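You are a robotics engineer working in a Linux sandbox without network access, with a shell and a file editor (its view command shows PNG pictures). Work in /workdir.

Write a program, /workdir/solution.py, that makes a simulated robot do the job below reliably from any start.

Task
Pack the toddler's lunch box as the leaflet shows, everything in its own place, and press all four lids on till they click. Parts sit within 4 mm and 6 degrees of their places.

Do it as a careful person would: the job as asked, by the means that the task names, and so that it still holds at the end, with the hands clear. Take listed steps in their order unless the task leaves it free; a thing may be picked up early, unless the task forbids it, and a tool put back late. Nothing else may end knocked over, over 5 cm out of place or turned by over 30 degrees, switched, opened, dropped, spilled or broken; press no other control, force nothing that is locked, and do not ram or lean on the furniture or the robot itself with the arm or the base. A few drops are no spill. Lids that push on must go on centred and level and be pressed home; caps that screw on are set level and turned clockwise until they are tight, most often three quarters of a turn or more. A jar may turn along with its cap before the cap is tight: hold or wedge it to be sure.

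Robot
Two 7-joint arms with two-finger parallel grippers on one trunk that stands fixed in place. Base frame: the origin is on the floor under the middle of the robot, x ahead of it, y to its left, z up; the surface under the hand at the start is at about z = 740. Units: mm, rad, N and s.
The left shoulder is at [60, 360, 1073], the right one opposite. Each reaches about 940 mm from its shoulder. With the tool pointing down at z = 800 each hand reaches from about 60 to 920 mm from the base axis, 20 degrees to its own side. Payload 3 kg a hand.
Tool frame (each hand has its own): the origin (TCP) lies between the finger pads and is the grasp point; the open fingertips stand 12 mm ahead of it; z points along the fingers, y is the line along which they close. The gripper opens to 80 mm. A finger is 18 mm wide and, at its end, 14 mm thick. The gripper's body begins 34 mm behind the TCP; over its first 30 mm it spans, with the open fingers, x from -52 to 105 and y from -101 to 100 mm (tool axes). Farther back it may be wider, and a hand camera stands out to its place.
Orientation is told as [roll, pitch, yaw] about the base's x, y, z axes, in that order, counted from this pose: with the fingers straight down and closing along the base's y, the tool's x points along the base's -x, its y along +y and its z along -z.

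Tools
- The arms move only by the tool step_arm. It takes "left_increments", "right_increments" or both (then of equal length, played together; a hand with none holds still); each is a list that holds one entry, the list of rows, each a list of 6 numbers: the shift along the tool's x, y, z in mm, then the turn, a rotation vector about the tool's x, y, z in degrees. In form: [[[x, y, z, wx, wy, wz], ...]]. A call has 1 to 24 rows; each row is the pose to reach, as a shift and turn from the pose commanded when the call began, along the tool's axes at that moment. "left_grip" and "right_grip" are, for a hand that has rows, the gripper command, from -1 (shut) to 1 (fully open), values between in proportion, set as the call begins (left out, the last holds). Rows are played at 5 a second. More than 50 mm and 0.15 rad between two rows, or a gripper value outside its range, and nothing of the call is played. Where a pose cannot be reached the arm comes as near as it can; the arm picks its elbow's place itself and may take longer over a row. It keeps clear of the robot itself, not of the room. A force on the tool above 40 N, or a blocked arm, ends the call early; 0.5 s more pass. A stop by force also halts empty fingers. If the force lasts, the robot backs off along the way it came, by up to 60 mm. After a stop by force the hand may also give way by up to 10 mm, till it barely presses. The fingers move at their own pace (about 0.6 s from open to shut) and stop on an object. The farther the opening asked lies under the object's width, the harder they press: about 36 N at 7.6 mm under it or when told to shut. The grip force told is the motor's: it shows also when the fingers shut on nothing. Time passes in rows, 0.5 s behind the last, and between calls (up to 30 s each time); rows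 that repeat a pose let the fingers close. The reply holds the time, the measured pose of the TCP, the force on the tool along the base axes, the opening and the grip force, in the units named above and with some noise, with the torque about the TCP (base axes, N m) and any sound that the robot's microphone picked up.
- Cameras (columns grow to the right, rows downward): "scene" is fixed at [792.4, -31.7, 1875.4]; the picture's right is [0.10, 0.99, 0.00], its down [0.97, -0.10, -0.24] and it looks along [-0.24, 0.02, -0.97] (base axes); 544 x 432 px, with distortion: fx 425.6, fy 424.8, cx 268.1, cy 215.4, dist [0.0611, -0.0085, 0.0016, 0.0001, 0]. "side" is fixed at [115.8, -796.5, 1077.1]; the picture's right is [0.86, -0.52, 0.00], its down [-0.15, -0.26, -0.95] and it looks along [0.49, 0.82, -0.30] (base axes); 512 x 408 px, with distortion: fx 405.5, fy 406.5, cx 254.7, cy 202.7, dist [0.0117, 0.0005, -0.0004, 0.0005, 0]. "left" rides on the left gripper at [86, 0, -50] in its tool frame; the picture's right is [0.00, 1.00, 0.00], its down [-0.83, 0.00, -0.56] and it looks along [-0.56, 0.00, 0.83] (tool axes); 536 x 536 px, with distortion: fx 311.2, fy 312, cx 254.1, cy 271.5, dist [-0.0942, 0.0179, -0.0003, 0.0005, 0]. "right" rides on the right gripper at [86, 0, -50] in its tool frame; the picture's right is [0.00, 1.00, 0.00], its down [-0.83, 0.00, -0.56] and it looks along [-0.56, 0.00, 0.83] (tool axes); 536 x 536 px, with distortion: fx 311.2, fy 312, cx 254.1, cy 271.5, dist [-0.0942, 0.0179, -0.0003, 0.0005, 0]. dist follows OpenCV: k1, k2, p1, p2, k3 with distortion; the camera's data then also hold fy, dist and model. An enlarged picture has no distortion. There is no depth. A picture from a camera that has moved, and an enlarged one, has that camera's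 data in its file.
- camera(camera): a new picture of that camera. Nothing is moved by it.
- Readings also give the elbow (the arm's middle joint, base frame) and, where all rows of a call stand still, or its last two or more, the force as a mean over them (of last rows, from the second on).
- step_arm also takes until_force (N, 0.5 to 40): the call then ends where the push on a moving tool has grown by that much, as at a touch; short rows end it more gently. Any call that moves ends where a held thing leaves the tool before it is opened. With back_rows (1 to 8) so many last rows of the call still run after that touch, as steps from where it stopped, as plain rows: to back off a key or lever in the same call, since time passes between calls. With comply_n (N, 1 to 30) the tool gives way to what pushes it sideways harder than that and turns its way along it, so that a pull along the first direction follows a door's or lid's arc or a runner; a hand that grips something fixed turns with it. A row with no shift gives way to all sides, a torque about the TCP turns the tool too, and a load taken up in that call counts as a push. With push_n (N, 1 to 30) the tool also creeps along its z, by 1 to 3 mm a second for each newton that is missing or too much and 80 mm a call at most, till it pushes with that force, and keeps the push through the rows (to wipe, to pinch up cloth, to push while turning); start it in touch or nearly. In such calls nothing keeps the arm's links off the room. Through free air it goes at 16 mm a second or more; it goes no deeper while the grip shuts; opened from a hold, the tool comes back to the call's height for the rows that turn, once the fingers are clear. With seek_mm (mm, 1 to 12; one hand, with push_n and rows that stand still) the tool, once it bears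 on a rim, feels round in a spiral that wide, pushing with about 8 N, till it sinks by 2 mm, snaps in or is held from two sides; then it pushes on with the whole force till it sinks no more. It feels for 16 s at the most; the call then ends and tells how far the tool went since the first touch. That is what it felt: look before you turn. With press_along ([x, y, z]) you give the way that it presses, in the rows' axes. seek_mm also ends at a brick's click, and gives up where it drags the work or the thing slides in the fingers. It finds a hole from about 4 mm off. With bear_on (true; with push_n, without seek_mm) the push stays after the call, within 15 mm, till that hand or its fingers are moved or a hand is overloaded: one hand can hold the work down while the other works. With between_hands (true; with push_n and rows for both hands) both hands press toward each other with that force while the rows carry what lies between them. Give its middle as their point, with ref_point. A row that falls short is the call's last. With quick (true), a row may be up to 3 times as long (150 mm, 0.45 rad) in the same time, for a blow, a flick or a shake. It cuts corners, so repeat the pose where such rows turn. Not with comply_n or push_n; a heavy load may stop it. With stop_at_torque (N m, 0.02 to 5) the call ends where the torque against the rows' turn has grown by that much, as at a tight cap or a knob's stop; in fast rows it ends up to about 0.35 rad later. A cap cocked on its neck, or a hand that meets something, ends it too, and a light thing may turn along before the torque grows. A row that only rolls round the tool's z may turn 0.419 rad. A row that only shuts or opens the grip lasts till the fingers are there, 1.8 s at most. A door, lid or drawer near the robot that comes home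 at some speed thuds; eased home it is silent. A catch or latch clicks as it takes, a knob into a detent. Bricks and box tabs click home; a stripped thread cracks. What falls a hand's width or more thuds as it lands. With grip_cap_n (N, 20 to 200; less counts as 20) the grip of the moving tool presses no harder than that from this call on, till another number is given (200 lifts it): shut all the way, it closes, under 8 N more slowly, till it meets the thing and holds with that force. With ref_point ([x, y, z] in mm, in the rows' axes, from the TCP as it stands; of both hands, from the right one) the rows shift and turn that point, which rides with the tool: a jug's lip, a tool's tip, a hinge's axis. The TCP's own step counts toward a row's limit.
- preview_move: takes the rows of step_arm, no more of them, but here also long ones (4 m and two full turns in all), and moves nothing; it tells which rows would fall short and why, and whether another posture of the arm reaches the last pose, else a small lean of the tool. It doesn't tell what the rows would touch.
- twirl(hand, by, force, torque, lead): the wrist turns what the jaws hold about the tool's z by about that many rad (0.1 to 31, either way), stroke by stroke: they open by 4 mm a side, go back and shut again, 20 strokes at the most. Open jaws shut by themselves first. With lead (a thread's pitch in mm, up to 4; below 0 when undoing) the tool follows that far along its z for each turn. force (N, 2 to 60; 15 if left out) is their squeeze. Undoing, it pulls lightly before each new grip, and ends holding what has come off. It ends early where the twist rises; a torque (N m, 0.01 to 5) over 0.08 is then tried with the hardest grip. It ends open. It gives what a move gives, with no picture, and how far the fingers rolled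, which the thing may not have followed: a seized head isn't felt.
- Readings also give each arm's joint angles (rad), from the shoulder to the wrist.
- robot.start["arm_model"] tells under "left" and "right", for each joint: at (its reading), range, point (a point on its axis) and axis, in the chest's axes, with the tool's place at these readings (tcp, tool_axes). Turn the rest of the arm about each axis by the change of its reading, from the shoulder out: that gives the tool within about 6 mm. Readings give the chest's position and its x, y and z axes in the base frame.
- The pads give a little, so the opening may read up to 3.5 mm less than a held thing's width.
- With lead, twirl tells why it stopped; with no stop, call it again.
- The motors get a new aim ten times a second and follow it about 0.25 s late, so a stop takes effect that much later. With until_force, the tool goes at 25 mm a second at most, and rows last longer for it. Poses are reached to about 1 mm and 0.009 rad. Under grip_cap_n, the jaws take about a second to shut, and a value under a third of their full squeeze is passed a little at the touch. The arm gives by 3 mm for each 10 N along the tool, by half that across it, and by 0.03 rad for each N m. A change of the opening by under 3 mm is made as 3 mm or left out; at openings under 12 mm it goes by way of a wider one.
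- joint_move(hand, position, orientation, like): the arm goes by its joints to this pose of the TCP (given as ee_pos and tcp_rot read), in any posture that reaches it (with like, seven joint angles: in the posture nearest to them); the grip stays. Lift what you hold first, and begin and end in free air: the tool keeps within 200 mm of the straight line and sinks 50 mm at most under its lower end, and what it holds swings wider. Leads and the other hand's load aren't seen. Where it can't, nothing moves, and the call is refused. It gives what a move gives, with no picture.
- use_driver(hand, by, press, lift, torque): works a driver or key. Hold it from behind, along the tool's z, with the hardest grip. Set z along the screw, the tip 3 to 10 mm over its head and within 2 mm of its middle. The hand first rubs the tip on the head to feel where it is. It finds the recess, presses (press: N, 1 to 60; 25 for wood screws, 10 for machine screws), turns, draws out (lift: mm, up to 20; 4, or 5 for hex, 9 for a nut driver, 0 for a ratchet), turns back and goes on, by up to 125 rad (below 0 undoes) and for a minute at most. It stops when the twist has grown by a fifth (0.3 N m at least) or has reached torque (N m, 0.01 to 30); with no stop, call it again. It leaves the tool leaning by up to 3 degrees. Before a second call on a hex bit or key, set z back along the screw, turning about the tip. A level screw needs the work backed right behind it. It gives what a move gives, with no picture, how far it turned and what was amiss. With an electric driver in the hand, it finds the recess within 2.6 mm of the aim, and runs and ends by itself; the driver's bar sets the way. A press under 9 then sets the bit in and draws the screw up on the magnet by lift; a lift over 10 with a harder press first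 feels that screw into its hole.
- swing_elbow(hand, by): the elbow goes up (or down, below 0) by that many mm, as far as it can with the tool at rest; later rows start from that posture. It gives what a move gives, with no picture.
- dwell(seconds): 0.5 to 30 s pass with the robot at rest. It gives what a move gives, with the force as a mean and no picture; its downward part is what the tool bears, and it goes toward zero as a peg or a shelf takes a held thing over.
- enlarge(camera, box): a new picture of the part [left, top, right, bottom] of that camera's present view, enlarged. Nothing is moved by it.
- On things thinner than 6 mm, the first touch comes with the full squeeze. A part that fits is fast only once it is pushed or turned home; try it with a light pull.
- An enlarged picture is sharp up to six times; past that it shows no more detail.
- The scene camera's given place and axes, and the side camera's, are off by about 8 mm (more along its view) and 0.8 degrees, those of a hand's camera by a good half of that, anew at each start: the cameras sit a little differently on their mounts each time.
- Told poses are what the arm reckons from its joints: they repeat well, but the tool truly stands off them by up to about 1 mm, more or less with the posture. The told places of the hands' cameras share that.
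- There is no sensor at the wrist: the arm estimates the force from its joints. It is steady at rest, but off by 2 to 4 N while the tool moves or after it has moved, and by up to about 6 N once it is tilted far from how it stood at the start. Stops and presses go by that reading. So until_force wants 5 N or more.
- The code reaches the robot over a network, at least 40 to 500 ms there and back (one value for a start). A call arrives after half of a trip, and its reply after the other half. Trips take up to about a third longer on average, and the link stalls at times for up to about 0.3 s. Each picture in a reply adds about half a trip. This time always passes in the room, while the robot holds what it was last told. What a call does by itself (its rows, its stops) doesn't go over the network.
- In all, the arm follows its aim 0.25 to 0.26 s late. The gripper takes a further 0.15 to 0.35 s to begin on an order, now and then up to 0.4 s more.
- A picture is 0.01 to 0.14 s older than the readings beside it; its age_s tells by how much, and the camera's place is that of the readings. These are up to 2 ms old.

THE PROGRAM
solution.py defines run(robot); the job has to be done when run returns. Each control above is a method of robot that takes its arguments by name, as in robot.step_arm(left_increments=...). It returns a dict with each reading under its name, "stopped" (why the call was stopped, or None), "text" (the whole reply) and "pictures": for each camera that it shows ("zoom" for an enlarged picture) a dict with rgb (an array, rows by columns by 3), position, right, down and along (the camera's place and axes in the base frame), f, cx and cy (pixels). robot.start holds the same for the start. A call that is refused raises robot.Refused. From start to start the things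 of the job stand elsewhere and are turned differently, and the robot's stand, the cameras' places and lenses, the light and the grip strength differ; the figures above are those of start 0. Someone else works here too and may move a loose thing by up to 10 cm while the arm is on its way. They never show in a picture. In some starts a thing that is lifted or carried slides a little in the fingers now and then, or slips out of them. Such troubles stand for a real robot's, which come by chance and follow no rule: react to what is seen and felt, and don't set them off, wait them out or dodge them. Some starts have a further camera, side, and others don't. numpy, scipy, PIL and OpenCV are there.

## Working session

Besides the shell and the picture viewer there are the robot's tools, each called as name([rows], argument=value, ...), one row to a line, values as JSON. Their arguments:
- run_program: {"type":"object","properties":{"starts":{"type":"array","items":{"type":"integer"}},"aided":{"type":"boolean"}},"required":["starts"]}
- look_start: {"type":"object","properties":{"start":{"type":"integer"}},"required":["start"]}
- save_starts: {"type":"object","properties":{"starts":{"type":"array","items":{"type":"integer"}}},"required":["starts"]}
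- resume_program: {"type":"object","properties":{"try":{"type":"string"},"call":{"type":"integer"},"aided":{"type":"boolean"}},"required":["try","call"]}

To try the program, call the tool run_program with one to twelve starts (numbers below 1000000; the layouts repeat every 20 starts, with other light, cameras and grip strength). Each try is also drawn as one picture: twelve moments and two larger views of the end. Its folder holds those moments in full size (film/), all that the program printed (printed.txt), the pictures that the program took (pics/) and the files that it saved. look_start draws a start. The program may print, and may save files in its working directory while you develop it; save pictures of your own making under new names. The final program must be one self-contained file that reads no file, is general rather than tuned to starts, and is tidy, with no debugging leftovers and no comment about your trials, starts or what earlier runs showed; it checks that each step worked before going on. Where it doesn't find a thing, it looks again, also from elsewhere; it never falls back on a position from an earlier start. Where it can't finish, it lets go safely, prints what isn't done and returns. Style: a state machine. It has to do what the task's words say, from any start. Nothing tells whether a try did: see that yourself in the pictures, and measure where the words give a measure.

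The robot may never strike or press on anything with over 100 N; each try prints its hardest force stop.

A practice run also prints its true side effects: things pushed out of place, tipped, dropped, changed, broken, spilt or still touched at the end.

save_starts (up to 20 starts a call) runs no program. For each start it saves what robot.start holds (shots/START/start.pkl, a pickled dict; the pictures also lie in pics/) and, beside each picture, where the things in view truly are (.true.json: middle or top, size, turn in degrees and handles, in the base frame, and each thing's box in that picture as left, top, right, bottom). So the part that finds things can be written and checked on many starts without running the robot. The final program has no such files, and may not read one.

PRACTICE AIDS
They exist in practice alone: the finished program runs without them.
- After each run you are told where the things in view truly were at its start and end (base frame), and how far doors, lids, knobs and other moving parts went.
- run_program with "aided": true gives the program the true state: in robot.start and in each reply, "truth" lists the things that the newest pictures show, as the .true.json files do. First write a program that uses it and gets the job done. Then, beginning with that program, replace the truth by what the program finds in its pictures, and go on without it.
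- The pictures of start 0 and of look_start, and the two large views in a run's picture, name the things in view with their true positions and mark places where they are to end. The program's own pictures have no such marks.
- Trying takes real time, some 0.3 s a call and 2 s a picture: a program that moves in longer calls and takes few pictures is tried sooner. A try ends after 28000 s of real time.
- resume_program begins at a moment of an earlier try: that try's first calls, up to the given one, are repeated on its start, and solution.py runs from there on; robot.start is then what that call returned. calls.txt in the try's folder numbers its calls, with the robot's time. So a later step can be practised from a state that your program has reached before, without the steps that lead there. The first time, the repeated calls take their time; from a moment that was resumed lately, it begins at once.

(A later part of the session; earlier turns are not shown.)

```bash
cd /workdir; wc -l src/*; cat src/g_packer.py
```

```text
   251 src/a_core.py
   161 src/b_shapes.py
   370 src/c_vision.py
   159 src/d_search.py
   482 src/e_plan.py
   247 src/f_bench.py
   527 src/g_packer.py
  2197 total


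# ----------------------------------------------------------------------------- the job

@dataclass(eq=False)
class Step:
    kind: Kind
    place: np.ndarray       # in the box's frame


NEAR, FAR, CELLS = -51.5, 15.5, (-54.5, 14.5, 83.5)
STEPS = [
    Step(LONG_DIVIDER, level(-18, 14.5, FLOOR, QUARTER)),
    Step(SHORT_DIVIDER, level(-18, -20, FLOOR)), Step(SHORT_DIVIDER, level(-18, 49, FLOOR)),
    *(Step(pot, level(FAR, cell, FLOOR)) for pot, cell in zip(POTS, CELLS)),
    *(Step(POT_LID, level(FAR, cell, 36.5)) for cell in CELLS),
    Step(MUFFIN, level(NEAR, CELLS[1], FLOOR)),
    Step(RICE_CAKE, level(NEAR, CELLS[0], FLOOR)), Step(SANDWICH, level(NEAR, CELLS[2], FLOOR)),
    Step(RICE_CAKE, level(NEAR, CELLS[0], FLOOR + 16)), Step(SANDWICH, level(NEAR, CELLS[2], FLOOR + 22)),
    Step(FORK, level(66.5, -58.75, FLOOR, -QUARTER)), Step(SPOON, level(66.5, 58.75, FLOOR, -QUARTER)),
    Step(ICE_PACK, level(-18, -103, FLOOR)),
    Step(COVER, level(0, 0, 47, QUARTER)),
]


class Packer:
    """The state machine. Each state is a method that returns the next state, or raises a Fault."""

    MOST_FAULTS, MOST_STATES, MOST_DRAGS = 10, 150, 4      # in one step

    def __init__(self, robot):
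        self.robot, self.bench = robot, Bench(robot)
        self.todo, self.flaws = list(STEPS), {}
        self.uppermost = {}                 # for each compartment, the step and the plan of its last part
        self.plan = None
        self.taken = self.in_hand = None    # the held part's frame in the tool frame, at first and at present
        self.last_seen = None               # the middle of a part that has to be looked for
        self.ill_seated = False             # whether that part has to be lifted and set anew
        self.box_drawn = False
        self.faults = self.states = self.drags = 0

    def run(self):
        state = self.find_box
        while state:
            self.states += 1
            if self.faults > self.MOST_FAULTS or self.states > self.MOST_STATES:
                state = self.finish
            try:
                state = state()
            except Exception as fault:      # a Fault, a refused call, or a fit that broke down
                print(f"{self.kind.name}: {fault}")
                self.faults += 1
                state = self.recover

    @property
    def kind(self):
        return self.todo[0].kind

    @property
    def candidates(self):
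        """The loose parts that would do for the present step."""
        return [thing for thing in self.bench.loose if thing.kind is self.kind]

    @property
    def arm(self):
        return self.plan.arm

    @property
    def load(self):
        return apply(self.in_hand, skin(self.kind))

    @property
    def place(self):
        """Where the present step's part belongs."""
        return self.bench.box.frame @ self.todo[0].place

    @property
    def pot(self):
        """The pot that is nearest to the present step's place."""
        return min((thing for thing in self.bench.packed if thing.kind in POTS), key=lambda pot: gap(pot.frame, self.place))

    @property
    def goal(self):
        """Where the part is set down: in its place, but a pot's lid where the pot really stands."""
        if self.kind is POT_LID:
            return level(*self.pot.frame[:2, 3], self.place[2, 3])
        return self.place

    @property
    def stack(self):
        """The part that has been set, after the piece of food that it lies on, if there is one."""
        return [thing for thing in self.bench.packed
                if thing is self.plan.thing or thing.kind is self.kind and gap(thing.frame, self.place) < 30]

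    @property
    def target(self):
        """Where that part is best dragged. Stacked pieces move as one, so each gets half of their stagger."""
        frame = self.plan.thing.frame
        stagger = inverse(nearest_equal(self.kind, self.stack[0].frame, frame)) @ frame
        return nearest_equal(self.kind, self.place, frame) @ level(*stagger[:2, 3] / 2, 0, yaw_of(stagger) / 2)

    # ---- getting to know the table

    def find_box(self):
        bench, views = self.bench, []
        for x, y, arm in product((520, 380, 680), (120, 380), bench.arms):
            views += bench.tour(arm, [tool((x, y * arm.side, 1080), 0)])
            found = search(BOX, views)
            if found and found[0].trust > 0.3:
                bench.box = found[0]
                return self.survey
        raise Fault("the box is not to be seen")

    def survey(self):
        """Calibrates each hand's camera on the box, and finds all the things."""
        bench, views = self.bench, []
        for arm in bench.arms:
            over_box = [tool((*bench.box.middle[:2], z), yaw * arm.side * DEG) @ pose((25, 0, 0))
                        for yaw, z in ((60, 1000), (-20, 960), (-105, 1000))]
            own = bench.tour(arm, bench.stations(arm) + over_box)
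            bench.calibrate(arm, own, own[-3:])
            views += own
        bench.loose = discover(bench.missing(), views, bench.things)
        bench.ground = cv2.convexHull(np.vstack([thing.footprint for thing in bench.things]))
        if any(bench.missing().values()):
            bench.sweep(40)
        return self.find

    def find(self):
        if not self.todo:
            return self.finish
        bench, self.plan = self.bench, None
        if not self.candidates and self.last_seen is not None and self.faults % 2:
            arm = min(bench.arms, key=lambda arm: np.linalg.norm(arm.shoulder - self.last_seen))
            bench.loose += filter(None, [bench.seek_dropped(arm, self.kind, self.last_seen, self.goal)])
        if not self.candidates:
            bench.sweep((0, -50, 50)[self.faults % 3])
        return self.choose

    def choose(self):
        bench = self.bench
        plans = [Planner(bench.arms, bench.things, thing, self.goal).best() if not thing.overturned
                 else passing(bench.arms, bench.things, thing, self.goal) if self.kind in DIVIDERS
                 else righting(bench.arms, bench.things, thing) for thing in self.candidates]
        self.plan = min(filter(None, plans), key=lambda plan: plan.cost, default=None)
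        return self.approach if self.plan and self.plan.pick.cost < 25 else self.make_room

    def make_room(self):
        """Draws the box aside, once in the job at most, if it is what makes a part hard to take."""
        bench = self.bench
        for thing in () if self.box_drawn else self.candidates:
            way = giving_way(bench.arms, bench.things, thing)
            if way:
                self.plan, self.box_drawn = None, bench.drag(way, 0)
                if self.box_drawn:
                    bench.move_box(way.goal)
                bench.keep_track(bench.look_down(way.arm, bench.box))
                return self.choose
        return self.approach if self.plan else self.draw_clear

    def draw_clear(self):
        """Drags a part from where it is too far or too hemmed in to be taken, a little more firmly each time."""
        bench = self.bench
        self.drags += 1
        for thing in self.candidates:
            way = self.drags <= self.MOST_DRAGS and clearing(bench.arms, bench.things, thing, bench.ground)
            if way and bench.relocate(thing, [bench.look_down(way.arm, thing)]):
                way = clearing(bench.arms, bench.things, thing, bench.ground)
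                if way and bench.drag(way, self.drags):
                    thing.frame = way.goal
                    bench.relocate(thing, [bench.look_down(way.arm, thing)])
                    return self.choose
            bench.loose.remove(thing)
            self.last_seen = thing.middle
        self.drags = 0
        raise Fault("there is none that a hand can take")

    # ---- taking a part

    def approach(self):
        bench, plan, arm = self.bench, self.plan, self.arm
        height = max(80, 0.7 * self.kind.size[0])
        try:
            bench.travel(arm, arm.within_reach(shifted(plan.pick.tool, UP * height)), plan.pick.opening)
        except Fault:
            arm.handicap += 30
            raise
        views = [bench.look(arm)]
        if not bench.relocate(plan.thing, views):
            if plan.thing.overturned:
                return self.take_again("it no longer lies as it did")
            views += bench.tour(arm, [shifted(plan.pick.tool, UP * 200)])
            if not bench.relocate(plan.thing, views):
                return self.take_again("it is no longer where it was")
        bench.review(plan.thing, views[0])
        return self.close_in if plan.adapt_pick(Terrain(bench.things)) else self.choose

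    def close_in(self):
        """A last look, with the fingertips just above the part."""
        bench, plan, arm, thing = self.bench, self.plan, self.arm, self.plan.thing
        terrain = Terrain(bench.things)
        height = max(clear_height(plan.pick.tool, opening, None, terrain) for opening in (0, plan.pick.opening))
        hover = raised_to(plan.pick.tool, height)
        if arm.move(arm.within_reach(raised_to(hover, max(arm.pose[2, 3], height))), hover, step=25,
                    opening=plan.pick.opening):
            arm.handicap += 30
            raise Fault("the hand does not get to it")
        prior = close_to(thing.frame, thing.kind.middle, (0.7, 0.7, 0.3, 0.003, 0.003, 0.02))
        found = fit(thing.kind, thing.frame, [bench.look(arm)], prior, (4, 2.5, 1.5), bench.screens(thing))
        if found.score < 0.3:
            raise Fault("it is not under the hand")
        thing.frame = found.frame
        return self.grasp if plan.adapt_pick(Terrain(bench.things)) else self.choose

    def grasp(self):
        plan, arm, hold = self.plan, self.arm, self.plan.hold
        arm.move(raised_to(plan.pick.tool, arm.pose[2, 3]), opening=plan.pick.opening)
        arm.move(plan.pick.tool, step=5, until_force=7)
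        if np.linalg.norm(arm.pose[:3, 3] - plan.pick.tool[:3, 3]) > 3:
            raise Fault("the fingers met something on their way down")
        if hold.thin:
            arm.move(shifted(plan.pick.tool, -UP * 4.5), step=1, until_force=5)
        offset = apply(inverse(arm.pose), plan.pick.tool[:3, 3] - UP * plan.pick.fall) * (1, 0, 1)
        if hold.soft:
            arm.grip(hold.width + 1)
        arm.grip(hold.squeeze, settle=hold.soft)
        if not (hold.soft or arm.holds()) or arm.opening > 1.1 * hold.width + 1.5:
            raise Fault("the jaws did not get hold of it")
        self.taken = self.in_hand = pose(offset) @ inverse(plan.grasp)
        self.drags = 0
        self.bench.loose.remove(plan.thing)
        return self.carry

    # ---- bringing it to its place

    def holding(self):
        """Whether the part is in the jaws: as they feel, or, for soft food that hardly presses back, as it looks."""
        bench, arm, soft = self.bench, self.arm, self.plan.hold.soft
        return arm.holds(soft) or soft and bench.load_in_hand(
            arm, self.kind, arm.pose @ self.taken, bench.look(arm)).score > (0.7 if self.kind is RICE_CAKE else 0.55)

    def carry(self):
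        bench, arm = self.bench, self.arm
        bench.rise(arm, self.load)
        if not self.holding():
            raise Fault("it did not come up with the hand")
        if self.kind is POT_LID and self.faults and self.plan.spot is None:     # its pot may have been shifted
            bench.go(arm, shifted(self.plan.place.tool, UP * 120), load=self.load)
            bench.measure(self.pot, [bench.look(arm)])
        bench.go(arm, shifted(self.plan.place.tool, UP * 12), load=self.load)
        if not self.holding():
            raise Fault("it slipped out of the fingers")
        return self.aim

    def aim(self):
        """Measures the part in the hand and the box beneath it."""
        bench, plan, arm = self.bench, self.plan, self.arm
        view = bench.look(arm)
        held = bench.load_in_hand(arm, self.kind, arm.pose @ self.taken, view)
        if held.score < 0.25 and plan.spot is None:
            raise Fault("it is not to be seen in the hand")
        self.in_hand = inverse(arm.pose) @ held.frame if held.score > 0.25 else self.taken
        if plan.onward:
            return self.hand_over
        if (self.kind in (RICE_CAKE, SANDWICH) and plan.spot is None and self.faults < 2
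                and angle_between(self.in_hand, self.taken) > 8 * DEG):     # askew, it would shift the piece beneath
            self.faults += 1
            plan.set_aside(inverse(self.in_hand), bench.things, bench.arms)
            return self.carry
        if plan.spot is not None:
            goals = [(shifted(plan.place.tool, -UP * plan.place.fall) @ inverse(plan.grasp), 0.0)]
        else:
            if self.kind is not COVER and not bench.follow_box(view, [held]):
                bench.go(arm, arm.within_reach(raised_to(arm.pose, 1000)), load=self.load)
                bench.seek_box(bench.look(arm))
            goals = equals(self.kind, self.goal)
        place = best_place(arm, self.kind, goals, inverse(self.in_hand), Terrain(bench.things), plan.place.tool)
        if place.cost == np.inf and plan.spot is None:
            raise Fault("its place is out of reach")
        if place.cost == np.inf:
            return self.lower
        plan.grasp, plan.place = inverse(self.in_hand), place
        if gap(place.tool, arm.pose) > 12 or angle_between(place.tool, arm.pose) > 12 * DEG or arm.pose[2, 3] > 990:
            return self.carry
        return self.lower

    def hand_over(self):
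        """The other hand takes the part by its faces, and the first one draws back."""
        bench, giver, onward = self.bench, self.arm, self.plan.onward
        taker, grip = onward.arm, giver.pose @ self.in_hand @ onward.grasp
        bench.go(taker, grip @ ASIDE, 56)
        if not taker.move(grip @ BACK, grip, step=8, until_force=8):
            taker.grip(0)
        taken = taker.holds()
        leaving = giver if taken else taker
        if taken:
            self.plan, self.taken, self.in_hand = onward, inverse(onward.grasp), inverse(onward.grasp)
        leaving.grip(56)
        leaving.move(leaving.pose @ BACK, leaving.pose @ ASIDE, step=12)
        bench.park(leaving)
        if not taken:
            raise Fault("the other hand did not get hold of it")
        return self.carry

    def lower(self):
        arm, place, hold = self.arm, self.plan.place, self.plan.hold
        arm.clicked = False
        for _ in range(2):
            arm.move(raised_to(place.tool, arm.pose[2, 3]))
        beyond = -1.0 * (place.fall < 1) if hold.soft else 3.0 * (place.fall < 0.5)
        if self.holding() and not arm.move(shifted(place.tool, UP * 5), step=5, until_force=8):
            arm.move(shifted(place.tool, -UP * beyond), step=2, until_force=8)
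        if not self.holding():
            raise Fault("it slipped out of the fingers")
        if self.kind in DIVIDERS and self.plan.spot is not None:
            return self.regrip
        slack = 22 if self.kind in DIVIDERS else 3.5
        if arm.pose[2, 3] > place.tool[2, 3] + slack and (self.plan.spot is None or self.faults < 4):
            raise Fault("it does not go down into its place")
        return self.press_cover if self.kind is COVER and self.plan.spot is None else self.release

    def regrip(self):
        """Takes a new hold of a divider that stands on the table between the fingers, since it may have slid in them."""
        plan, arm = self.plan, self.arm
        stand = raised_to(Thing(self.kind, arm.pose @ self.in_hand).straightened, plan.spot[2, 3])
        plan.grasp, plan.spot, self.in_hand = inverse(self.taken), None, self.taken
        plan.place = best_place(arm, self.kind, equals(self.kind, self.goal), plan.grasp, Terrain(self.bench.things))
        arm.grip(plan.hold.release)
        arm.move(stand @ plan.grasp, step=5, until_force=7)
        arm.grip(plan.hold.squeeze)
        return self.carry

    def release(self):
        bench, plan, arm, thing = self.bench, self.plan, self.arm, self.plan.thing
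        left = Thing(self.kind, shifted(arm.pose, -UP * plan.place.fall) @ self.in_hand)
        righted = self.kind in CUTLERY and thing.overturned and not left.overturned
        arm.grip(plan.place.opening + 14 * left.overturned)
        self.in_hand, thing.perched = None, plan.spot is None
        thing.frame = self.goal if plan.spot is None else left.straightened
        (bench.packed if plan.spot is None else bench.loose).append(thing)
        arm.move(shifted(arm.pose, UP * 45), step=12)
        if righted and self.faults < 4:
            bench.side_up(arm, thing)
            self.faults += thing.overturned
        if self.kind is COVER and plan.spot is not None:
            bench.keep_track(bench.look_down(arm, bench.box))
        return self.placed() if plan.spot is None else self.find

    def placed(self):
        """The state that follows once the part has come to its place."""
        return self.press_lid if self.kind is POT_LID else self.press_divider if self.kind in DIVIDERS else self.check

    # ---- pressing home and checking

    def touch_top(self, aside=0.0):
        """Sets the shut fingertips on the middle of the part; returns how much too high its top stands."""
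        arm = self.arm
        top = tool(apply(self.goal, (0, aside, self.kind.size[2] + FINGERTIP)), yaw_of(arm.pose @ DOWN))
        self.bench.go(arm, shifted(top, UP * 12), 0)
        arm.move(shifted(top, UP * 12), step=8, until_force=8)
        arm.move(shifted(top, -UP * 6), step=2, until_force=6)
        return arm.pose[2, 3] - top[2, 3]

    def press_divider(self):
        excess = self.touch_top(aside=6)
        self.bench.rise(self.arm)
        return self.check if excess < 2.5 else self.take_again("it stands too high")

    def press_lid(self):
        arm = self.arm
        if self.touch_top() < 6:
            arm.call([STILL] * 10, push_n=28)
            if not arm.clicked:
                arm.call([STILL] * 14, push_n=30)
        self.bench.rise(arm)
        return self.check if arm.clicked else self.take_again("it did not click")

    def press_cover(self):
        arm = self.arm
        for _ in range(2):
            arm.call([STILL] * 14, push_n=30)
            if arm.clicked:
                arm.move(shifted(arm.pose, UP * 9), step=3)
                return self.release
        raise Fault("it did not click")

    def take_again(self, reason):
        """The state that follows when the part does not sit as it should."""
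        print(f"{self.kind.name}: {reason}")
        self.faults += 1
        (self.bench.packed if self.plan.thing in self.bench.packed else self.bench.loose).remove(self.plan.thing)
        self.last_seen, self.ill_seated = self.plan.thing.middle, self.kind in (POT_LID, *DIVIDERS)
        return self.seek_dropped

    def check(self):
        """Measures from above whether the part sits in its place."""
        bench, arm, thing = self.bench, self.arm, self.plan.thing
        view = bench.look_down(arm, thing)
        if self.kind is not COVER:
            bench.keep_track(view)
        before = thing.frame
        if bench.measure(thing, [view]) < 0.75 and bench.measure(
                thing, [view, bench.look_down(arm, thing, QUARTER)]) < CREDIBLE:
            return self.take_again("it is not to be seen in its place")
        for lower in self.stack[:-1] if self.drags else ():
            lower.frame = thing.frame @ inverse(before) @ lower.frame
        shift = max(gap(self.place, part.frame) for part in self.stack)
        angle = max(angle_between(nearest_equal(self.kind, self.place, part.frame), part.frame) for part in self.stack)
        if self.kind in DIVIDERS:
            aside = abs(apply(inverse(self.place), thing.frame[:3, 3])[1])
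            if aside > 3.5 or shift > 10 or angle > 4 * DEG:
                return self.take_again("it is not in its slots")
        elif self.kind is not COVER:
            if self.drags < self.MOST_DRAGS and (shift > 2.2 + 0.2 * self.drags and gap(self.target, thing.frame) > 1
                                                 or angle > 4.2 * DEG and angle_between(self.target, thing.frame) > 2 * DEG):
                return self.nudge
            self.flaws.pop(self.todo[0], None)
            if shift > 4 or angle > 6 * DEG:
                self.flaws[self.todo[0]] = f"{self.kind.name} ({shift:.0f} mm, {angle / DEG:.0f} degrees off)"
        return self.next_step

    def nudge(self):
        """Drags the part to its place, a little more firmly each time."""
        bench, thing = self.bench, self.plan.thing
        terrain = Terrain([other for other in bench.things if other is not thing])
        self.drags += 1
        for arm in sorted(bench.arms, key=lambda arm: arm is not self.arm):
            way = best_drag(arm, thing, self.target, terrain)
            if way:
                if bench.drag(way, self.drags - 1):
                    break
                return self.take_again("it has not gone down into its place")
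        return self.check

    def next_step(self):
        step = self.todo.pop(0)
        self.faults = self.states = self.drags = 0
        self.last_seen = None
        for arm in self.bench.arms:
            arm.handicap = 0.0
        if self.todo and self.kind is COVER:
            return self.inspect
        if step.kind not in DIVIDERS:
            self.uppermost[tuple(step.place[:2, 3])] = step, self.plan
        return self.find

    def inspect(self):
        """Before the box is shut, a part that has been pushed aside since it was set is checked once more."""
        bench, arm, self.plan = self.bench, self.arm, None
        views = [bench.look_down(arm, bench.box, swivel) for swivel in (0, QUARTER)]
        bench.keep_track(views[-1])
        while self.uppermost:
            step, plan = self.uppermost.popitem()[1]
            place, thing = bench.box.frame @ step.place, plan.thing
            if bench.measure(thing, views) > 0.5 and (
                    gap(place, thing.frame) > 3
                    or angle_between(nearest_equal(step.kind, place, thing.frame), thing.frame) > 5.5 * DEG):
                self.todo.insert(0, step)
                self.plan = plan
                return self.check
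        return self.find

    # ---- when something went wrong, and at the end

    def recover(self):
        bench = self.bench
        if not bench.loose and not bench.packed and not self.plan:
            return self.survey if bench.box and self.faults % 2 else self.find_box
        if not self.plan:
            return self.find
        arm = self.arm
        if self.in_hand is None:
            arm.grip(max(self.plan.pick.opening, arm.opening))
            bench.rise(arm)
            return self.placed() if self.plan.thing in bench.packed else self.find
        if not self.holding():
            self.last_seen, self.ill_seated = apply(arm.pose @ self.in_hand, self.kind.middle), False
            self.in_hand = None
            bench.rise(arm)
            return self.seek_dropped
        if self.faults % 3 == 0 or self.kind in (COVER, *DIVIDERS) and gap(arm.pose, self.place) < 70:
            self.plan.set_aside(inverse(self.in_hand), bench.things, bench.arms)
        return self.carry

    def seek_dropped(self):
        """Looks for a part that has left the fingers, first where it did so, then where it was taken."""
        bench, plan, arm = self.bench, self.plan, self.arm
        found = Thing(self.kind, self.goal, perched=True)
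        if not (self.kind in CUTLERY and gap(pose(self.last_seen), self.goal) < 25
                and bench.measure(found, [bench.look_down(arm, found)]) > CREDIBLE):
            found = bench.seek_dropped(arm, self.kind, self.last_seen, self.goal)
        if not found and gap(pose(self.last_seen), plan.thing.frame) > 80:
            found = bench.seek_dropped(arm, self.kind, plan.thing.middle, self.goal)
        if not found:
            return self.find
        if self.kind in CUTLERY and not covers(bench.box.footprint, found.middle):
            bench.side_up(arm, found)
        place = nearest_equal(self.kind, self.goal, found.frame)
        if (self.ill_seated or self.kind is COVER or np.linalg.norm(place[:3, 3] - found.frame[:3, 3]) > 12
                or angle_between(place, found.frame) > 25 * DEG):
            bench.loose.append(found)
            return self.find
        plan.thing, found.frame = found, level(*found.frame[:2, 3], place[2, 3], yaw_of(found.frame))
        bench.packed.append(found)
        return self.placed()

    def finish(self):
        """Puts down what is still held, clears the hands, and says how the job stands."""
        bench = self.bench
        if self.in_hand is not None:
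            with suppress(Fault, self.robot.Refused):
                self.plan.set_aside(inverse(self.in_hand), bench.things, bench.arms)
                self.carry()
            with suppress(self.robot.Refused):
                arm = self.arm
                arm.move(raised_to(arm.pose, TABLE + FINGERTIP), step=5, until_force=6)
                arm.grip(self.plan.hold.release)
                bench.rise(arm)
        for arm in bench.arms:
            with suppress(Fault, self.robot.Refused):
                bench.park(arm)
        left = [*self.flaws.values(), *(step.kind.name for step in self.todo)]
        print("Not done: " + ", ".join(left) if left else "The lunch box is packed and shut.")


def run(robot):
    Packer(robot).run()
```

```bash
cd /workdir; cat src/e_plan.py
```

```text
# ----------------------------------------------------------------------------- planning

def surface(solids, spacing):
    """Points spread over the faces of blocks."""
    points = []
    for solid in solids:
        low, high = solid.min(0), solid.max(0)
        axes = [np.linspace(a, b, int(np.ceil((b - a) / spacing)) + 1) for a, b in zip(low, high)]
        grid = np.stack(np.meshgrid(*axes), -1).reshape(-1, 3)
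        points.append(grid[np.any((grid == low) | (grid == high), axis=1)])
    return np.vstack(points)


CAMERA = pose((86, 0, -50), turn((0, -34 * DEG, 0)))
BODY = np.vstack([surface([block((-29, 29), (-100, 100), (-56, -35)), block((-51, -30), (-45, 45), (-80, -58))], 11.0),
                  apply(CAMERA, surface([block((-12, 12), (-12, 12), (-18, 0))], 9.0))])
WRIST = surface([block((-33, 33), (-100, 100), (-105, -60)), block((-60, 60), (-60, 60), (-260, -110))], 30.0)


@lru_cache
def finger_points(opening):
    return surface(hand_blocks(opening)[1:], 4.8)


class Terrain:
    """The height of all that stands on the table, widened by three margins."""

    TIGHT, EASY, WIDE = 2, 5, 8

    def __init__(self, things, least=0.0):
        self.origin = WORK_AREA[0]
        heights = np.zeros(np.diff(WORK_AREA, axis=0)[0].astype(int), np.float32)
        solids = [apply(thing.frame, solid) for thing in things for solid in thing.kind.solids]
        for solid in sorted(solids, key=lambda solid: solid[:, 2].max()):
            corners = ((solid[:, 1::-1] - self.origin[::-1]) * 16).astype(np.int32)
            cv2.fillConvexPoly(heights, cv2.convexHull(corners), float(solid[:, 2].max() - TABLE), shift=4)
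        heights = np.maximum(heights, least)
        self.heights = {margin: cv2.dilate(heights, disc(margin)) for margin in (0, self.TIGHT, self.EASY, self.WIDE)}

    def under(self, points, margin):
        heights = self.heights[margin]
        cells = np.clip(np.rint(points[:, :2] - self.origin).astype(int), 0, np.array(heights.shape) - 1)
        return TABLE + heights[cells[:, 0], cells[:, 1]]

    def room(self, frame, points, margin):
        """How far points of a frame could sink before they touch."""
        placed = apply(frame, points)
        return (placed[:, 2] - self.under(placed, margin)).min()

    def hand_room(self, frame, opening, margin=TIGHT):
        return min(self.room(frame, finger_points(round(opening)), margin), self.room(frame, BODY, self.WIDE) - 1.5,
                   self.room(frame, WRIST, self.WIDE) - 10)


@dataclass
class Hold:
    """How the jaws take a kind of thing: they close along its y."""
    height: float               # of the TCP over its foot
    width: float
    squeeze: float              # the opening asked
    offsets: tuple = (0,)       # along its length
    rolls: tuple = (0,)         # leans and
    skews: tuple = (0,)         # turns of the hand, in degrees, that it follows when the jaws shut
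    spare: float = 5.0          # how much higher it may be taken for want of room
    soft: bool = False
    thin: bool = False          # whether the fingertips have to feel for what it lies on
    bite: float = 1.6           # how deep the fingertips are set on its top to drag it

    @property
    def release(self):
        return max(self.width + 6, 14)


ROLLS = (0, -3, 3, -6, 6, -9, 9, -12, 12, -16, 16, -20, 20)
HOLDS = {
    LONG_DIVIDER: Hold(30, 4, 0, (0, -15, 15, -55, 55, -80, 80), ROLLS, spare=7),
    SHORT_DIVIDER: Hold(30, 4, 0, (-19, 19, 0, -42, 42), ROLLS, spare=7),
    ORANGE_POT: Hold(39, 50, 42), GREEN_POT: Hold(39, 50, 42), PURPLE_POT: Hold(39, 50, 42),
    POT_LID: Hold(16.5, 57, 49, spare=1.5),
    SANDWICH: Hold(24, 50, 47.4, (0, -8, 8), ROLLS[:5], spare=4, soft=True, bite=0.7),
    RICE_CAKE: Hold(17, 50, 45.3, soft=True, bite=2.0),
    MUFFIN: Hold(31, 50, 45, skews=(0, -8, 8, -16, 16), soft=True, bite=4.0),
    FORK: Hold(18, 16, 10, (-16, -2, -34), ROLLS, spare=3.5), SPOON: Hold(18, 16, 10, (-16, -2, -34), ROLLS, spare=3.5),
    ICE_PACK: Hold(46, 20, 13, (0, -18, 18, -34, 34, -47, 47), ROLLS),
    COVER: Hold(36, 14, 0, (0, -15, 15), ROLLS[:5], spare=1.5),
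    BOX: Hold(RIM, 3, 0, bite=6.0),
}
FLAT_HOLDS = {
    ICE_PACK: Hold(33, 45.6, 38, (-44, 44, 0), ROLLS[:5]),
    LONG_DIVIDER: Hold(24, 36, 29, (-52, 52, -85, 85), ROLLS[:9], spare=8.5, thin=True),
    SHORT_DIVIDER: Hold(24, 36, 29, (-52, 52), ROLLS[:9], spare=8.5, thin=True),
}


def hold_of(kind, grasp):
    return FLAT_HOLDS[kind] if kind in FLAT_HOLDS and abs(grasp[2, 1]) > 0.7 else HOLDS[kind]


@dataclass
class Option:
    """One way to take a thing or to put it down."""
    cost: float
    tool: np.ndarray
    opening: float = 0.0        # of the jaws on their way down
    fall: float = 0.0           # how far the tool stays above where it would be with more room


@dataclass
class Plan:
    cost: float
    arm: Arm
    thing: Thing
    grasp: np.ndarray           # the tool in the thing's frame
    pick: Option
    place: Option
    spot: np.ndarray = None     # where the thing is put down or handed over on its way, if it is
    onward: "Plan" = None       # of the hand that takes it over

    @property
    def hold(self):
        return hold_of(self.thing.kind, self.grasp)

    def adapt_pick(self, terrain):
        """Brings the pick up to date; returns whether it is still much the same."""
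        old, self.pick = self.pick, best_pick(self.arm, self.thing, self.grasp, terrain, self.pick.tool)
        return (self.pick.cost < old.cost + 20 and gap(self.pick.tool, old.tool) < 12
                and angle_between(self.pick.tool, old.tool) < 20 * DEG)

    def set_aside(self, grasp, things, arms):
        """Changes the plan to putting the held thing down, where it came from or at a free spot."""
        kind, terrain = self.thing.kind, Terrain(things)
        spots = free_spots(self.thing, things, terrain, arms)
        if kind not in DIVIDERS and not self.thing.perched and tilt_of(self.thing.frame) < 3 * DEG:
            spots.insert(0, self.thing.frame)
        for spot in spots:
            place = best_place(self.arm, kind, equals(kind, spot), grasp, terrain, self.arm.pose)
            if place.cost < np.inf and place.fall < 4 and (self.spot is None or gap(spot, self.spot) > 50):
                self.grasp, self.place, self.spot = grasp, place, spot
                return


@dataclass
class Drag:
    """The fingertips on a thing's top take it to a goal, as the tool goes from start to end."""
    arm: Arm
    goal: np.ndarray
    start: np.ndarray
    end: np.ndarray
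    opening: float
    bite: float
    pace: float                 # mm to a row


def spins(kind):
    count = kind.symmetry or 24
    return [level(0, 0, 0, 2 * np.pi * k / count) for k in range(count)]


def grasps(kind, roll=0.0):
    """The tool frames in which a thing that is rolled over by so much can be held, with what each costs."""
    side = rolled(np.eye(4), kind, -roll)
    hold = hold_of(kind, side)
    for offset, flip in product(hold.offsets, (0, np.pi) if kind.symmetry == 1 or roll else (0,)):
        for pitch in range(-88, 89, 8) if kind.symmetry == 0 and len(kind.landings) > 1 else range(-48, 49, 8):
            pads = side @ level(offset, 0, hold.height - 6, flip) @ pose(rotation=turn((0, pitch * DEG, 0)))
            lift = 6 + min(abs(pitch), 40) / 25
            grasp = pads @ pose((0, 0, lift)) @ DOWN
            if not hold.thin or offset * grasp[0, 0] > 0 and offset * grasp[0, 2] < 1:      # with room for the other hand
                yield grasp, 0.1 * abs(offset - hold.offsets[0]) + 0.1 * abs(pitch)


def aligned(thing):
    """A thing's frame with its y level: a round one is turned, and a leaning divider stood up as the jaws will do."""
    if thing.kind in DIVIDERS and not thing.overturned:
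        return rolled(thing.frame, thing.kind, -np.arctan2(*thing.frame[2, 1:3]))
    if thing.kind.symmetry:
        return thing.frame
    return thing.frame @ level(0, 0, 0, np.arctan2(thing.frame[2, 1], thing.frame[2, 0]) if tilt_of(thing.frame) > 0.03
                               else -yaw_of(thing.frame))


def strain(arm, frame, like=None):
    """What an arm's posture costs, more if it is unlike a given one; infinite where it does not reach."""
    outward = np.cos(np.arctan2(frame[1, 2], frame[0, 2]) - arm.bearing(frame[:3, 3]))
    if not arm.reaches(frame) or tilt_of(frame @ DOWN) > (70 if outward > 0.85 else 51) * DEG:
        return np.inf
    if like is not None:
        return strain(arm, frame) + 0.4 * angle_between(frame, like) / DEG
    twist, reserve = abs(arm.twist(frame)) / DEG, arm.reserve(frame)
    return (0.3 * tilt_of(frame @ DOWN) / DEG + 0.02 * twist + 0.2 * max(twist - 125, 0) + 0.3 * max(12 - reserve, 0)
            + 0.6 * max(8 - arm.wrist_bend(frame) / DEG, 0) + 0.02 * max(-arm.side * frame[1, 3] - 100, 0))


def best_pick(arm, thing, grasp, terrain, like=None):
    """The best tool pose from which the shutting jaws bring a thing into this grasp."""
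    hold, frame, options = hold_of(thing.kind, grasp), aligned(thing), []
    for spin in spins(thing.kind):
        exact = frame @ spin @ grasp
        if abs(exact[2, 1]) < 0.45 and exact[2, 2] < -0.3 and arm.reserve(exact) > -70:
            for roll, skew in product(hold.rolls, hold.skews):
                pads = exact @ pose(rotation=turn((roll * DEG, 0, skew * DEG)))
                cost = abs(roll) + 0.15 * roll ** 2 + 1.5 * abs(skew) + 30 * abs(exact[2, 1])
                options.append(Option(strain(arm, pads, like) + cost, pads))
    best, width = Option(np.inf, frame), hold.width + 2 * gap(frame, thing.frame)
    for option in sorted(options, key=lambda option: option.cost):
        for extra, margin, penalty in ((19, Terrain.EASY, 0), (14, Terrain.TIGHT, 6), (9, Terrain.TIGHT, 16)):
            if option.cost + penalty < best.cost:
                opening = max(width + extra, 14)
                lift = max(1.5 - terrain.hand_room(option.tool, opening, margin), 0)
                higher_finger = lift + hold.thin * width / 2 * abs(option.tool[:3, 1] @ frame[:3, 1])
                cost = option.cost + penalty + min(3, 15 / hold.spare) * lift
                if higher_finger < hold.spare and cost < best.cost:
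                    best = Option(cost, shifted(option.tool, UP * lift), opening, lift)
    return best


def set_down(arm, hold, pads, terrain, like):
    """The lowest that the tool can come towards this pose with room to let go."""
    if not arm.reaches(pads) and not arm.reaches(shifted(pads, UP * 30)):
        return Option(np.inf, pads)
    fall = max(1 - min(terrain.hand_room(pads, opening) for opening in (max(hold.width - 8 * hold.soft, 0), hold.release)), 0)
    pads = shifted(pads, UP * fall)
    return Option(strain(arm, pads, like) + fall, pads, hold.release, fall)


def best_place(arm, kind, goals, grasp, terrain, like=None):
    """goals are the frames at which the thing may be put, each with its cost."""
    options = []
    for goal, cost in goals:
        options.append(set_down(arm, hold_of(kind, grasp), goal @ grasp, terrain, like))
        options[-1].cost += cost
    return min(options, key=lambda option: option.cost)


def equals(kind, goal):
    return [(goal @ spin, 0.0) for spin in spins(kind)]


def nearest_equal(kind, goal, frame):
    """Of the frames that put a thing at its goal, the one that is turned most like this frame."""
    if not kind.symmetry:
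        return level(*goal[:3, 3], yaw_of(frame))
    return min((goal @ spin for spin in spins(kind)), key=lambda equal: angle_between(equal, frame))


def best_drag(arm, thing, goal, terrain):
    """The handiest Drag by this arm, or None. The box is drawn with the fingers astride its leading wall."""
    kind, long = thing.kind, thing.kind.size[0] > 100
    opening, along = 20 if long else 28 if kind in (MUFFIN, *POTS) else 0, -18 if kind in CUTLERY else 0
    if kind is BOX:
        opening, along = 14, np.copysign(84.5, (inverse(thing.frame) @ goal)[0, 3])
    start = raised_to(thing.straightened, goal[2, 3])
    top = level(*thing.middle[:2], apply(start, kind.hulls[0][0])[:, 2].max(), np.arctan2(start[1, 0], start[0, 0]))
    heading, outward = unit(goal[:3, 3] - start[:3, 3]), np.cross(unit((start[:3, 3] - arm.shoulder) * (1, 1, 0)), UP)
    pace = 8 if kind is BOX else 1 + gap(start, goal) / 30      # drawn slowly, the box would let its contents creep
    axes, yaws, asides = [outward], range(0, 360, 15), (0,)
    if long and thing.roll:
        axes, yaws, asides = [outward, top[:3, 0], -top[:3, 0]], (90, 270, 82, 262, 98, 278), (0, -10, 10)
    elif long:
        yaws, asides = (90, 270), (0, -4, 4)
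    for lean, axis in product(np.arange(0, 50, 8) * DEG, axes):
        options = []
        for yaw, aside in product(yaws, asides):
            hand = tool((0, 0, 0), yaw_of(top) + yaw * DEG, lean * axis)
            fingers = apply(hand, finger_points(opening))
            tips = fingers[fingers[:, 2] < fingers[:, 2].min() + 0.5].mean(0)
            hand = shifted(hand, apply(top, (along, aside, 0)) - tips)
            ends = hand, goal @ inverse(start) @ hand
            cost = strain(arm, ends[0], arm.pose) + strain(arm, ends[1]) + abs(aside)
            if cost < np.inf and min(terrain.hand_room(end, opening, 0) for end in ends) > 2:
                cramped = min(terrain.hand_room(end, opening) for end in ends) < 2
                rocking = abs(hand[:3, 0] @ heading) * (kind is MUFFIN)     # unless a finger is ahead and one behind
                cost += 100 * cramped + 150 * rocking
                options.append((cost, Drag(arm, goal, *ends, opening, HOLDS[kind].bite, pace)))
        if options:
            return min(options, key=lambda option: option[0])[1]
    return None


def clearing(arms, things, thing, ground):
    """The shortest Drag that brings a thing to where a hand can take it without leaving the ground, or None."""
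    def blocked(frame):
        placed = apply(frame, skin(kind))
        return np.sum(placed[:, 2] < terrain.under(placed, 0) - 1.5)

    kind, terrain = thing.kind, Terrain([other for other in things if other is not thing])
    foot, on_edge = rolled(thing.frame, kind, -thing.roll), kind is ICE_PACK and not thing.roll
    slides = thing.roll and tilt_of(foot) < 12 * DEG if kind in DIVIDERS else kind not in POTS and tilt_of(foot) < 5 * DEG
    plain = [grasp for grasp, _ in grasps(kind, thing.roll)
             if tilt_of(thing.straightened @ grasp @ DOWN) < (1 if on_edge else 25) * DEG]
    for distance, heading in product(range(20, 141, 20), range(0, 360, 180 if on_edge else 30) if slides else ()):
        along = turn((0, 0, yaw_of(foot) + heading * DEG))[:, 0]
        way = [shifted(thing.frame, along * reach) for reach in range(10, distance + 1, 10)]
        if (covers(ground, apply(way[-1], kind.middle), -12)
                and max(map(blocked, way)) <= 2 * blocked(thing.frame)
                and any(best_pick(arm, Thing(kind, way[-2]), grasp, terrain).cost < 25 for arm, grasp in product(arms, plain))):
            for drag in filter(None, (best_drag(arm, thing, way[-1], terrain) for arm in arms)):
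                return drag
    return None


def giving_way(arms, things, thing):
    """The Drag that takes the box a little away from a part that it hems in; None if that would not help."""
    def pick_cost(box_frame):
        terrain = Terrain(others + [Thing(BOX, box_frame)])
        return min(best_pick(arm, thing, grasp, terrain).cost for arm in arms for grasp, _ in grasps(thing.kind, thing.roll))

    box = next(other for other in things if other.kind is BOX)
    others = [other for other in things if not covers(box.footprint, other.middle)]
    goal = box.frame @ level(-np.copysign(45, apply(inverse(box.frame), thing.middle)[0]), 0, 0)
    terrain = Terrain(others)
    if (thing in others and terrain.room(goal, skin(BOX), Terrain.TIGHT) > -1.5
            and pick_cost(goal) + 15 < pick_cost(box.frame)):
        return next(filter(None, (best_drag(arm, box, goal, terrain) for arm in arms)), None)
    return None


def free_spots(thing, others, terrain, arms):
    """Free, level places for a thing among the others, the handiest first."""
    heights = terrain.heights[0][::2, ::2]
    edges = cv2.morphologyEx(heights, cv2.MORPH_GRADIENT, np.ones((3, 3))) > 1
    room = 2 * cv2.distanceTransform(1 - edges.astype(np.uint8), cv2.DIST_L2, 5)
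    among = cv2.convexHull(np.vstack([other.footprint for other in others + [thing] if other.kind is not LEAFLET]))
    box = next(other.footprint for other in others if other.kind is BOX)
    needed = 45 if thing.kind in DIVIDERS else np.linalg.norm(thing.kind.size[:2]) / 2 + 8
    rated = []
    for i, j in 10 * np.argwhere(((heights < BOARD.size[2] + 1) & (room > needed))[::10, ::10]):
        place = WORK_AREA[0] + 2 * np.array([i, j])
        if covers(among, place, -45) and not covers(box, place):
            far = max(np.linalg.norm(place - arm.shoulder[:2]) for arm in arms)
            cost = (max(needed + 45 - room[i, j], 0) + 0.25 * max(far - 760, 0)
                    + 0.03 * np.linalg.norm(place - thing.middle[:2]))
            rated.append((cost, np.r_[place, TABLE + heights[i, j]]))
    chosen = []
    for _, place in sorted(rated, key=lambda entry: entry[0]):
        if len(chosen) < 5 and all(np.linalg.norm(place - other) > 70 for other in chosen):
            chosen.append(place)
    spots = [level(*place, yaw) for place in chosen for yaw in np.arange(8 if thing.kind.symmetry else 1) * np.pi / 4]
    return [spot for spot in spots if terrain.room(spot, skin(thing.kind), Terrain.TIGHT) > -1.5]


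class Planner:
    """Finds the arm and the grasp with which a thing gets to its goal, if need be with a stop on the way."""

    DETOUR = 30.0   # the cost of a stop

    def __init__(self, arms, things, thing, goal):
        self.arms, self.thing, self.kind, self.goals = arms, thing, thing.kind, equals(thing.kind, goal)
        self.others = [other for other in things if other is not thing]
        self.without, terrain = Terrain(self.others), Terrain(things)
        holds = [(arm, grasp, cost + arm.handicap) for arm in arms for grasp, cost in grasps(self.kind)]
        picks = [(arm, grasp, cost, best_pick(arm, thing, grasp, terrain)) for arm, grasp, cost in holds]
        self.picks = sorted((entry for entry in picks if entry[3].cost < np.inf), key=lambda e: e[2] + e[3].cost)[:24]
        straight = [(arm, grasp, cost + best_place(arm, self.kind, self.goals, grasp, self.without).cost)
                    for arm, grasp, cost in holds if tilt_of(grasp @ DOWN) < 10 * DEG]
        self.straight = sorted(straight, key=lambda entry: entry[2])[:8]

    def towards(self, goals, spot=None):
        places = [best_place(arm, self.kind, goals, grasp, self.without) for arm, grasp, _, _ in self.picks]
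        return [Plan(cost + pick.cost + place.cost, arm, self.thing, grasp, pick, place, spot)
                for (arm, grasp, cost, pick), place in zip(self.picks, places) if place.cost < np.inf]

    def stops(self, spot):
        """The frames in which the thing may be put down at a spot, each with its cost."""
        leans = [(0, 0.0)]
        if not self.kind.symmetry and tilt_of(self.thing.frame) > 45 * DEG:
            leans += [(lean * DEG, 1.2 * abs(lean)) for lean in (-24, -12, 12, 24)]
            leans += [(side * tilt_of(self.thing.frame), 70.0) for side in (-1, 1)]
        turns = [np.eye(4)] if self.kind.symmetry else spins(self.kind)
        return [(spot @ spin @ (lying(self.kind.points, (0, lean, 0)) if lean else np.eye(4)), cost)
                for lean, cost in leans for spin in turns]

    def onward(self, spot):
        """What it would cost to go on from a spot with a straight hand."""
        thing = Thing(self.kind, spot)
        return min([150] + [cost + best_pick(arm, thing, grasp, self.without).cost for arm, grasp, cost in self.straight])

    def best(self):
        plans = [plan for plan in self.towards(self.goals) if plan.place.fall < 62]
        for plan in plans:
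            plan.cost += tilt_of(plan.grasp @ DOWN) / DEG
        if self.kind not in DIVIDERS and all(plan.cost > self.straight[0][2] + self.DETOUR for plan in plans):
            for spot in free_spots(self.thing, self.others, self.without, self.arms):
                ways = [plan for plan in self.towards(self.stops(spot), spot) if plan.place.fall < 4]
                if ways:
                    plans.append(min(ways, key=lambda plan: plan.cost))
                    plans[-1].cost += self.DETOUR + self.onward(spot)
        return min(plans, key=lambda plan: plan.cost, default=None)


def righting(arms, things, thing):
    """The Plan for the next move of a long thing that has tumbled, or None.

    It is brought to where there is room, stood on its end, and laid down upright; these moves are rated last to first.
    """
    kind, others = thing.kind, [other for other in things if other is not thing]
    without = Terrain(others)
    spots = free_spots(thing, others, without, arms)
    holds = [(arm, grasp) for arm in arms for roll in {0, thing.roll} for grasp, _ in grasps(kind, roll)]

    def taking(stop, plans):
        terrain = Terrain(others + [stop])
        picks = [best_pick(plan.arm, stop, plan.grasp, terrain) for plan in plans]
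        return min((replace(plan, cost=plan.cost + pick.cost + plan.arm.handicap, pick=pick)
                    for plan, pick in zip(plans, picks) if pick.cost < np.inf), key=lambda plan: plan.cost, default=None)

    plans, best = [], None
    for rotation in (0, 0, 0), (0, -QUARTER, 0), (thing.roll, 0, 0):
        stops = [spot @ lying(kind.points, rotation) for spot in spots]
        onward = [taking(Thing(kind, stop), plans) for stop in stops] if plans else None
        goals = [(stop, 0.0) for stop in stops] if not plans else [(stop, plan.cost) for stop, plan in zip(stops, onward) if plan]
        plans = []
        for arm, grasp in holds if goals else ():
            if tilt_of(stops[0] @ grasp @ DOWN) < 70 * DEG:
                place = best_place(arm, kind, goals, grasp, without)
                if place.cost < np.inf and place.fall < 0.5:
                    plans.append(Plan(place.cost, arm, thing, grasp, None, place, place.tool @ inverse(grasp)))
        best = taking(thing, plans)
        if best or not plans:
            break
    return best


BACK, ASIDE = pose((0, 0, -45)), pose((70, 0, -45))      # the way of a hand that leaves the other


def passing(arms, things, thing, goal):
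    """The Plan for a divider that lies flat, or None.

    One hand lifts it by its edges at one end and holds it aslant for the other, which takes it by its faces.
    The hands keep a hand's thickness apart, with their cameras facing away from each other.
    """
    kind, plans = thing.kind, []
    terrain, without = Terrain(things), Terrain([other for other in things if other is not thing])
    for (giver, taker), (edges, _) in product((arms, arms[::-1]), grasps(kind, thing.roll)):
        end = np.sign(edges[0, 3])
        faces = level(edges[0, 3] - 94 * end, 0, HOLDS[kind].height, np.pi * (end < 0)) @ DOWN
        pick, place = best_pick(giver, thing, edges, terrain), best_place(taker, kind, equals(kind, goal), faces, without)
        for x, z, lean in product((460, 500, 540, 580), (960, 1020), (-45, 45)) if place.fall < 1 else ():
            meeting = pose((x, 0, z), turn((0, lean * DEG, 0)) @ turn((0, 0, end * giver.side * QUARTER)))
            offer = Option(sum(max(strain(arm, meeting @ grasp @ step) for step in (np.eye(4), BACK, ASIDE))
                               for arm, grasp in ((giver, edges), (taker, faces))), meeting @ edges)
            cost = giver.handicap + pick.cost + offer.cost + place.cost + 0.3 * abs(edges[0, 3])
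            plans.append(Plan(cost, giver, thing, edges, pick, offer, meeting, Plan(cost, taker, thing, faces, pick, place)))
    return min((plan for plan in plans if plan.cost < np.inf), key=lambda plan: plan.cost, default=None)


@lru_cache
def skin(kind):
    return surface(kind.solids, 7.0) if kind.size[0] > 60 else kind.points


def clear_height(frame, opening, load, terrain):
    """The height of the tool at which it and the points of its load pass well over everything."""
    room = terrain.hand_room(frame, opening, Terrain.WIDE)
    if load is not None:
        sag = 5 + 0.2 * abs(load[:, 0]).max()       # should the load slide and swing in the jaws
        room = min(room, terrain.room(frame, load, Terrain.WIDE) - sag)
    return frame[2, 3] - room + 10


def route(arm, goal, opening, load, terrain):
    """The corners of a low, free way from the hand's pose to the goal, or to just above what is there."""
    def drawn_in(frame, distance):
        return shifted(frame, distance * unit((arm.shoulder - frame[:3, 3]) * (1, 1, 0)))

    def frames_along(corners):
        return [frame for start, end in zip(corners, corners[1:]) for frame in arm.line(start, end, 14.0)]

    best_cost, best = np.inf, None
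    for first, last in sorted(product((0, 70, 150), repeat=2), key=sum):
        if 0.3 * (first + last) + goal[2, 3] < best_cost:
            corners = [arm.pose, drawn_in(arm.pose, first), drawn_in(goal, last), goal]
            height = max(clear_height(frame, opening, load, terrain) for frame in frames_along(corners))
            corners = [raised_to(frame, max(frame[2, 3], height)) for frame in corners]
            cost = (max(height, goal[2, 3]) + 0.3 * (first + last)
                    + 100 * sum(not arm.reaches(frame) for frame in frames_along(corners)))
            if cost < best_cost:
                best_cost, best = cost, corners
    return best + [best[-1], raised_to(goal, max(goal[2, 3], clear_height(goal, opening, load, terrain)))]
```

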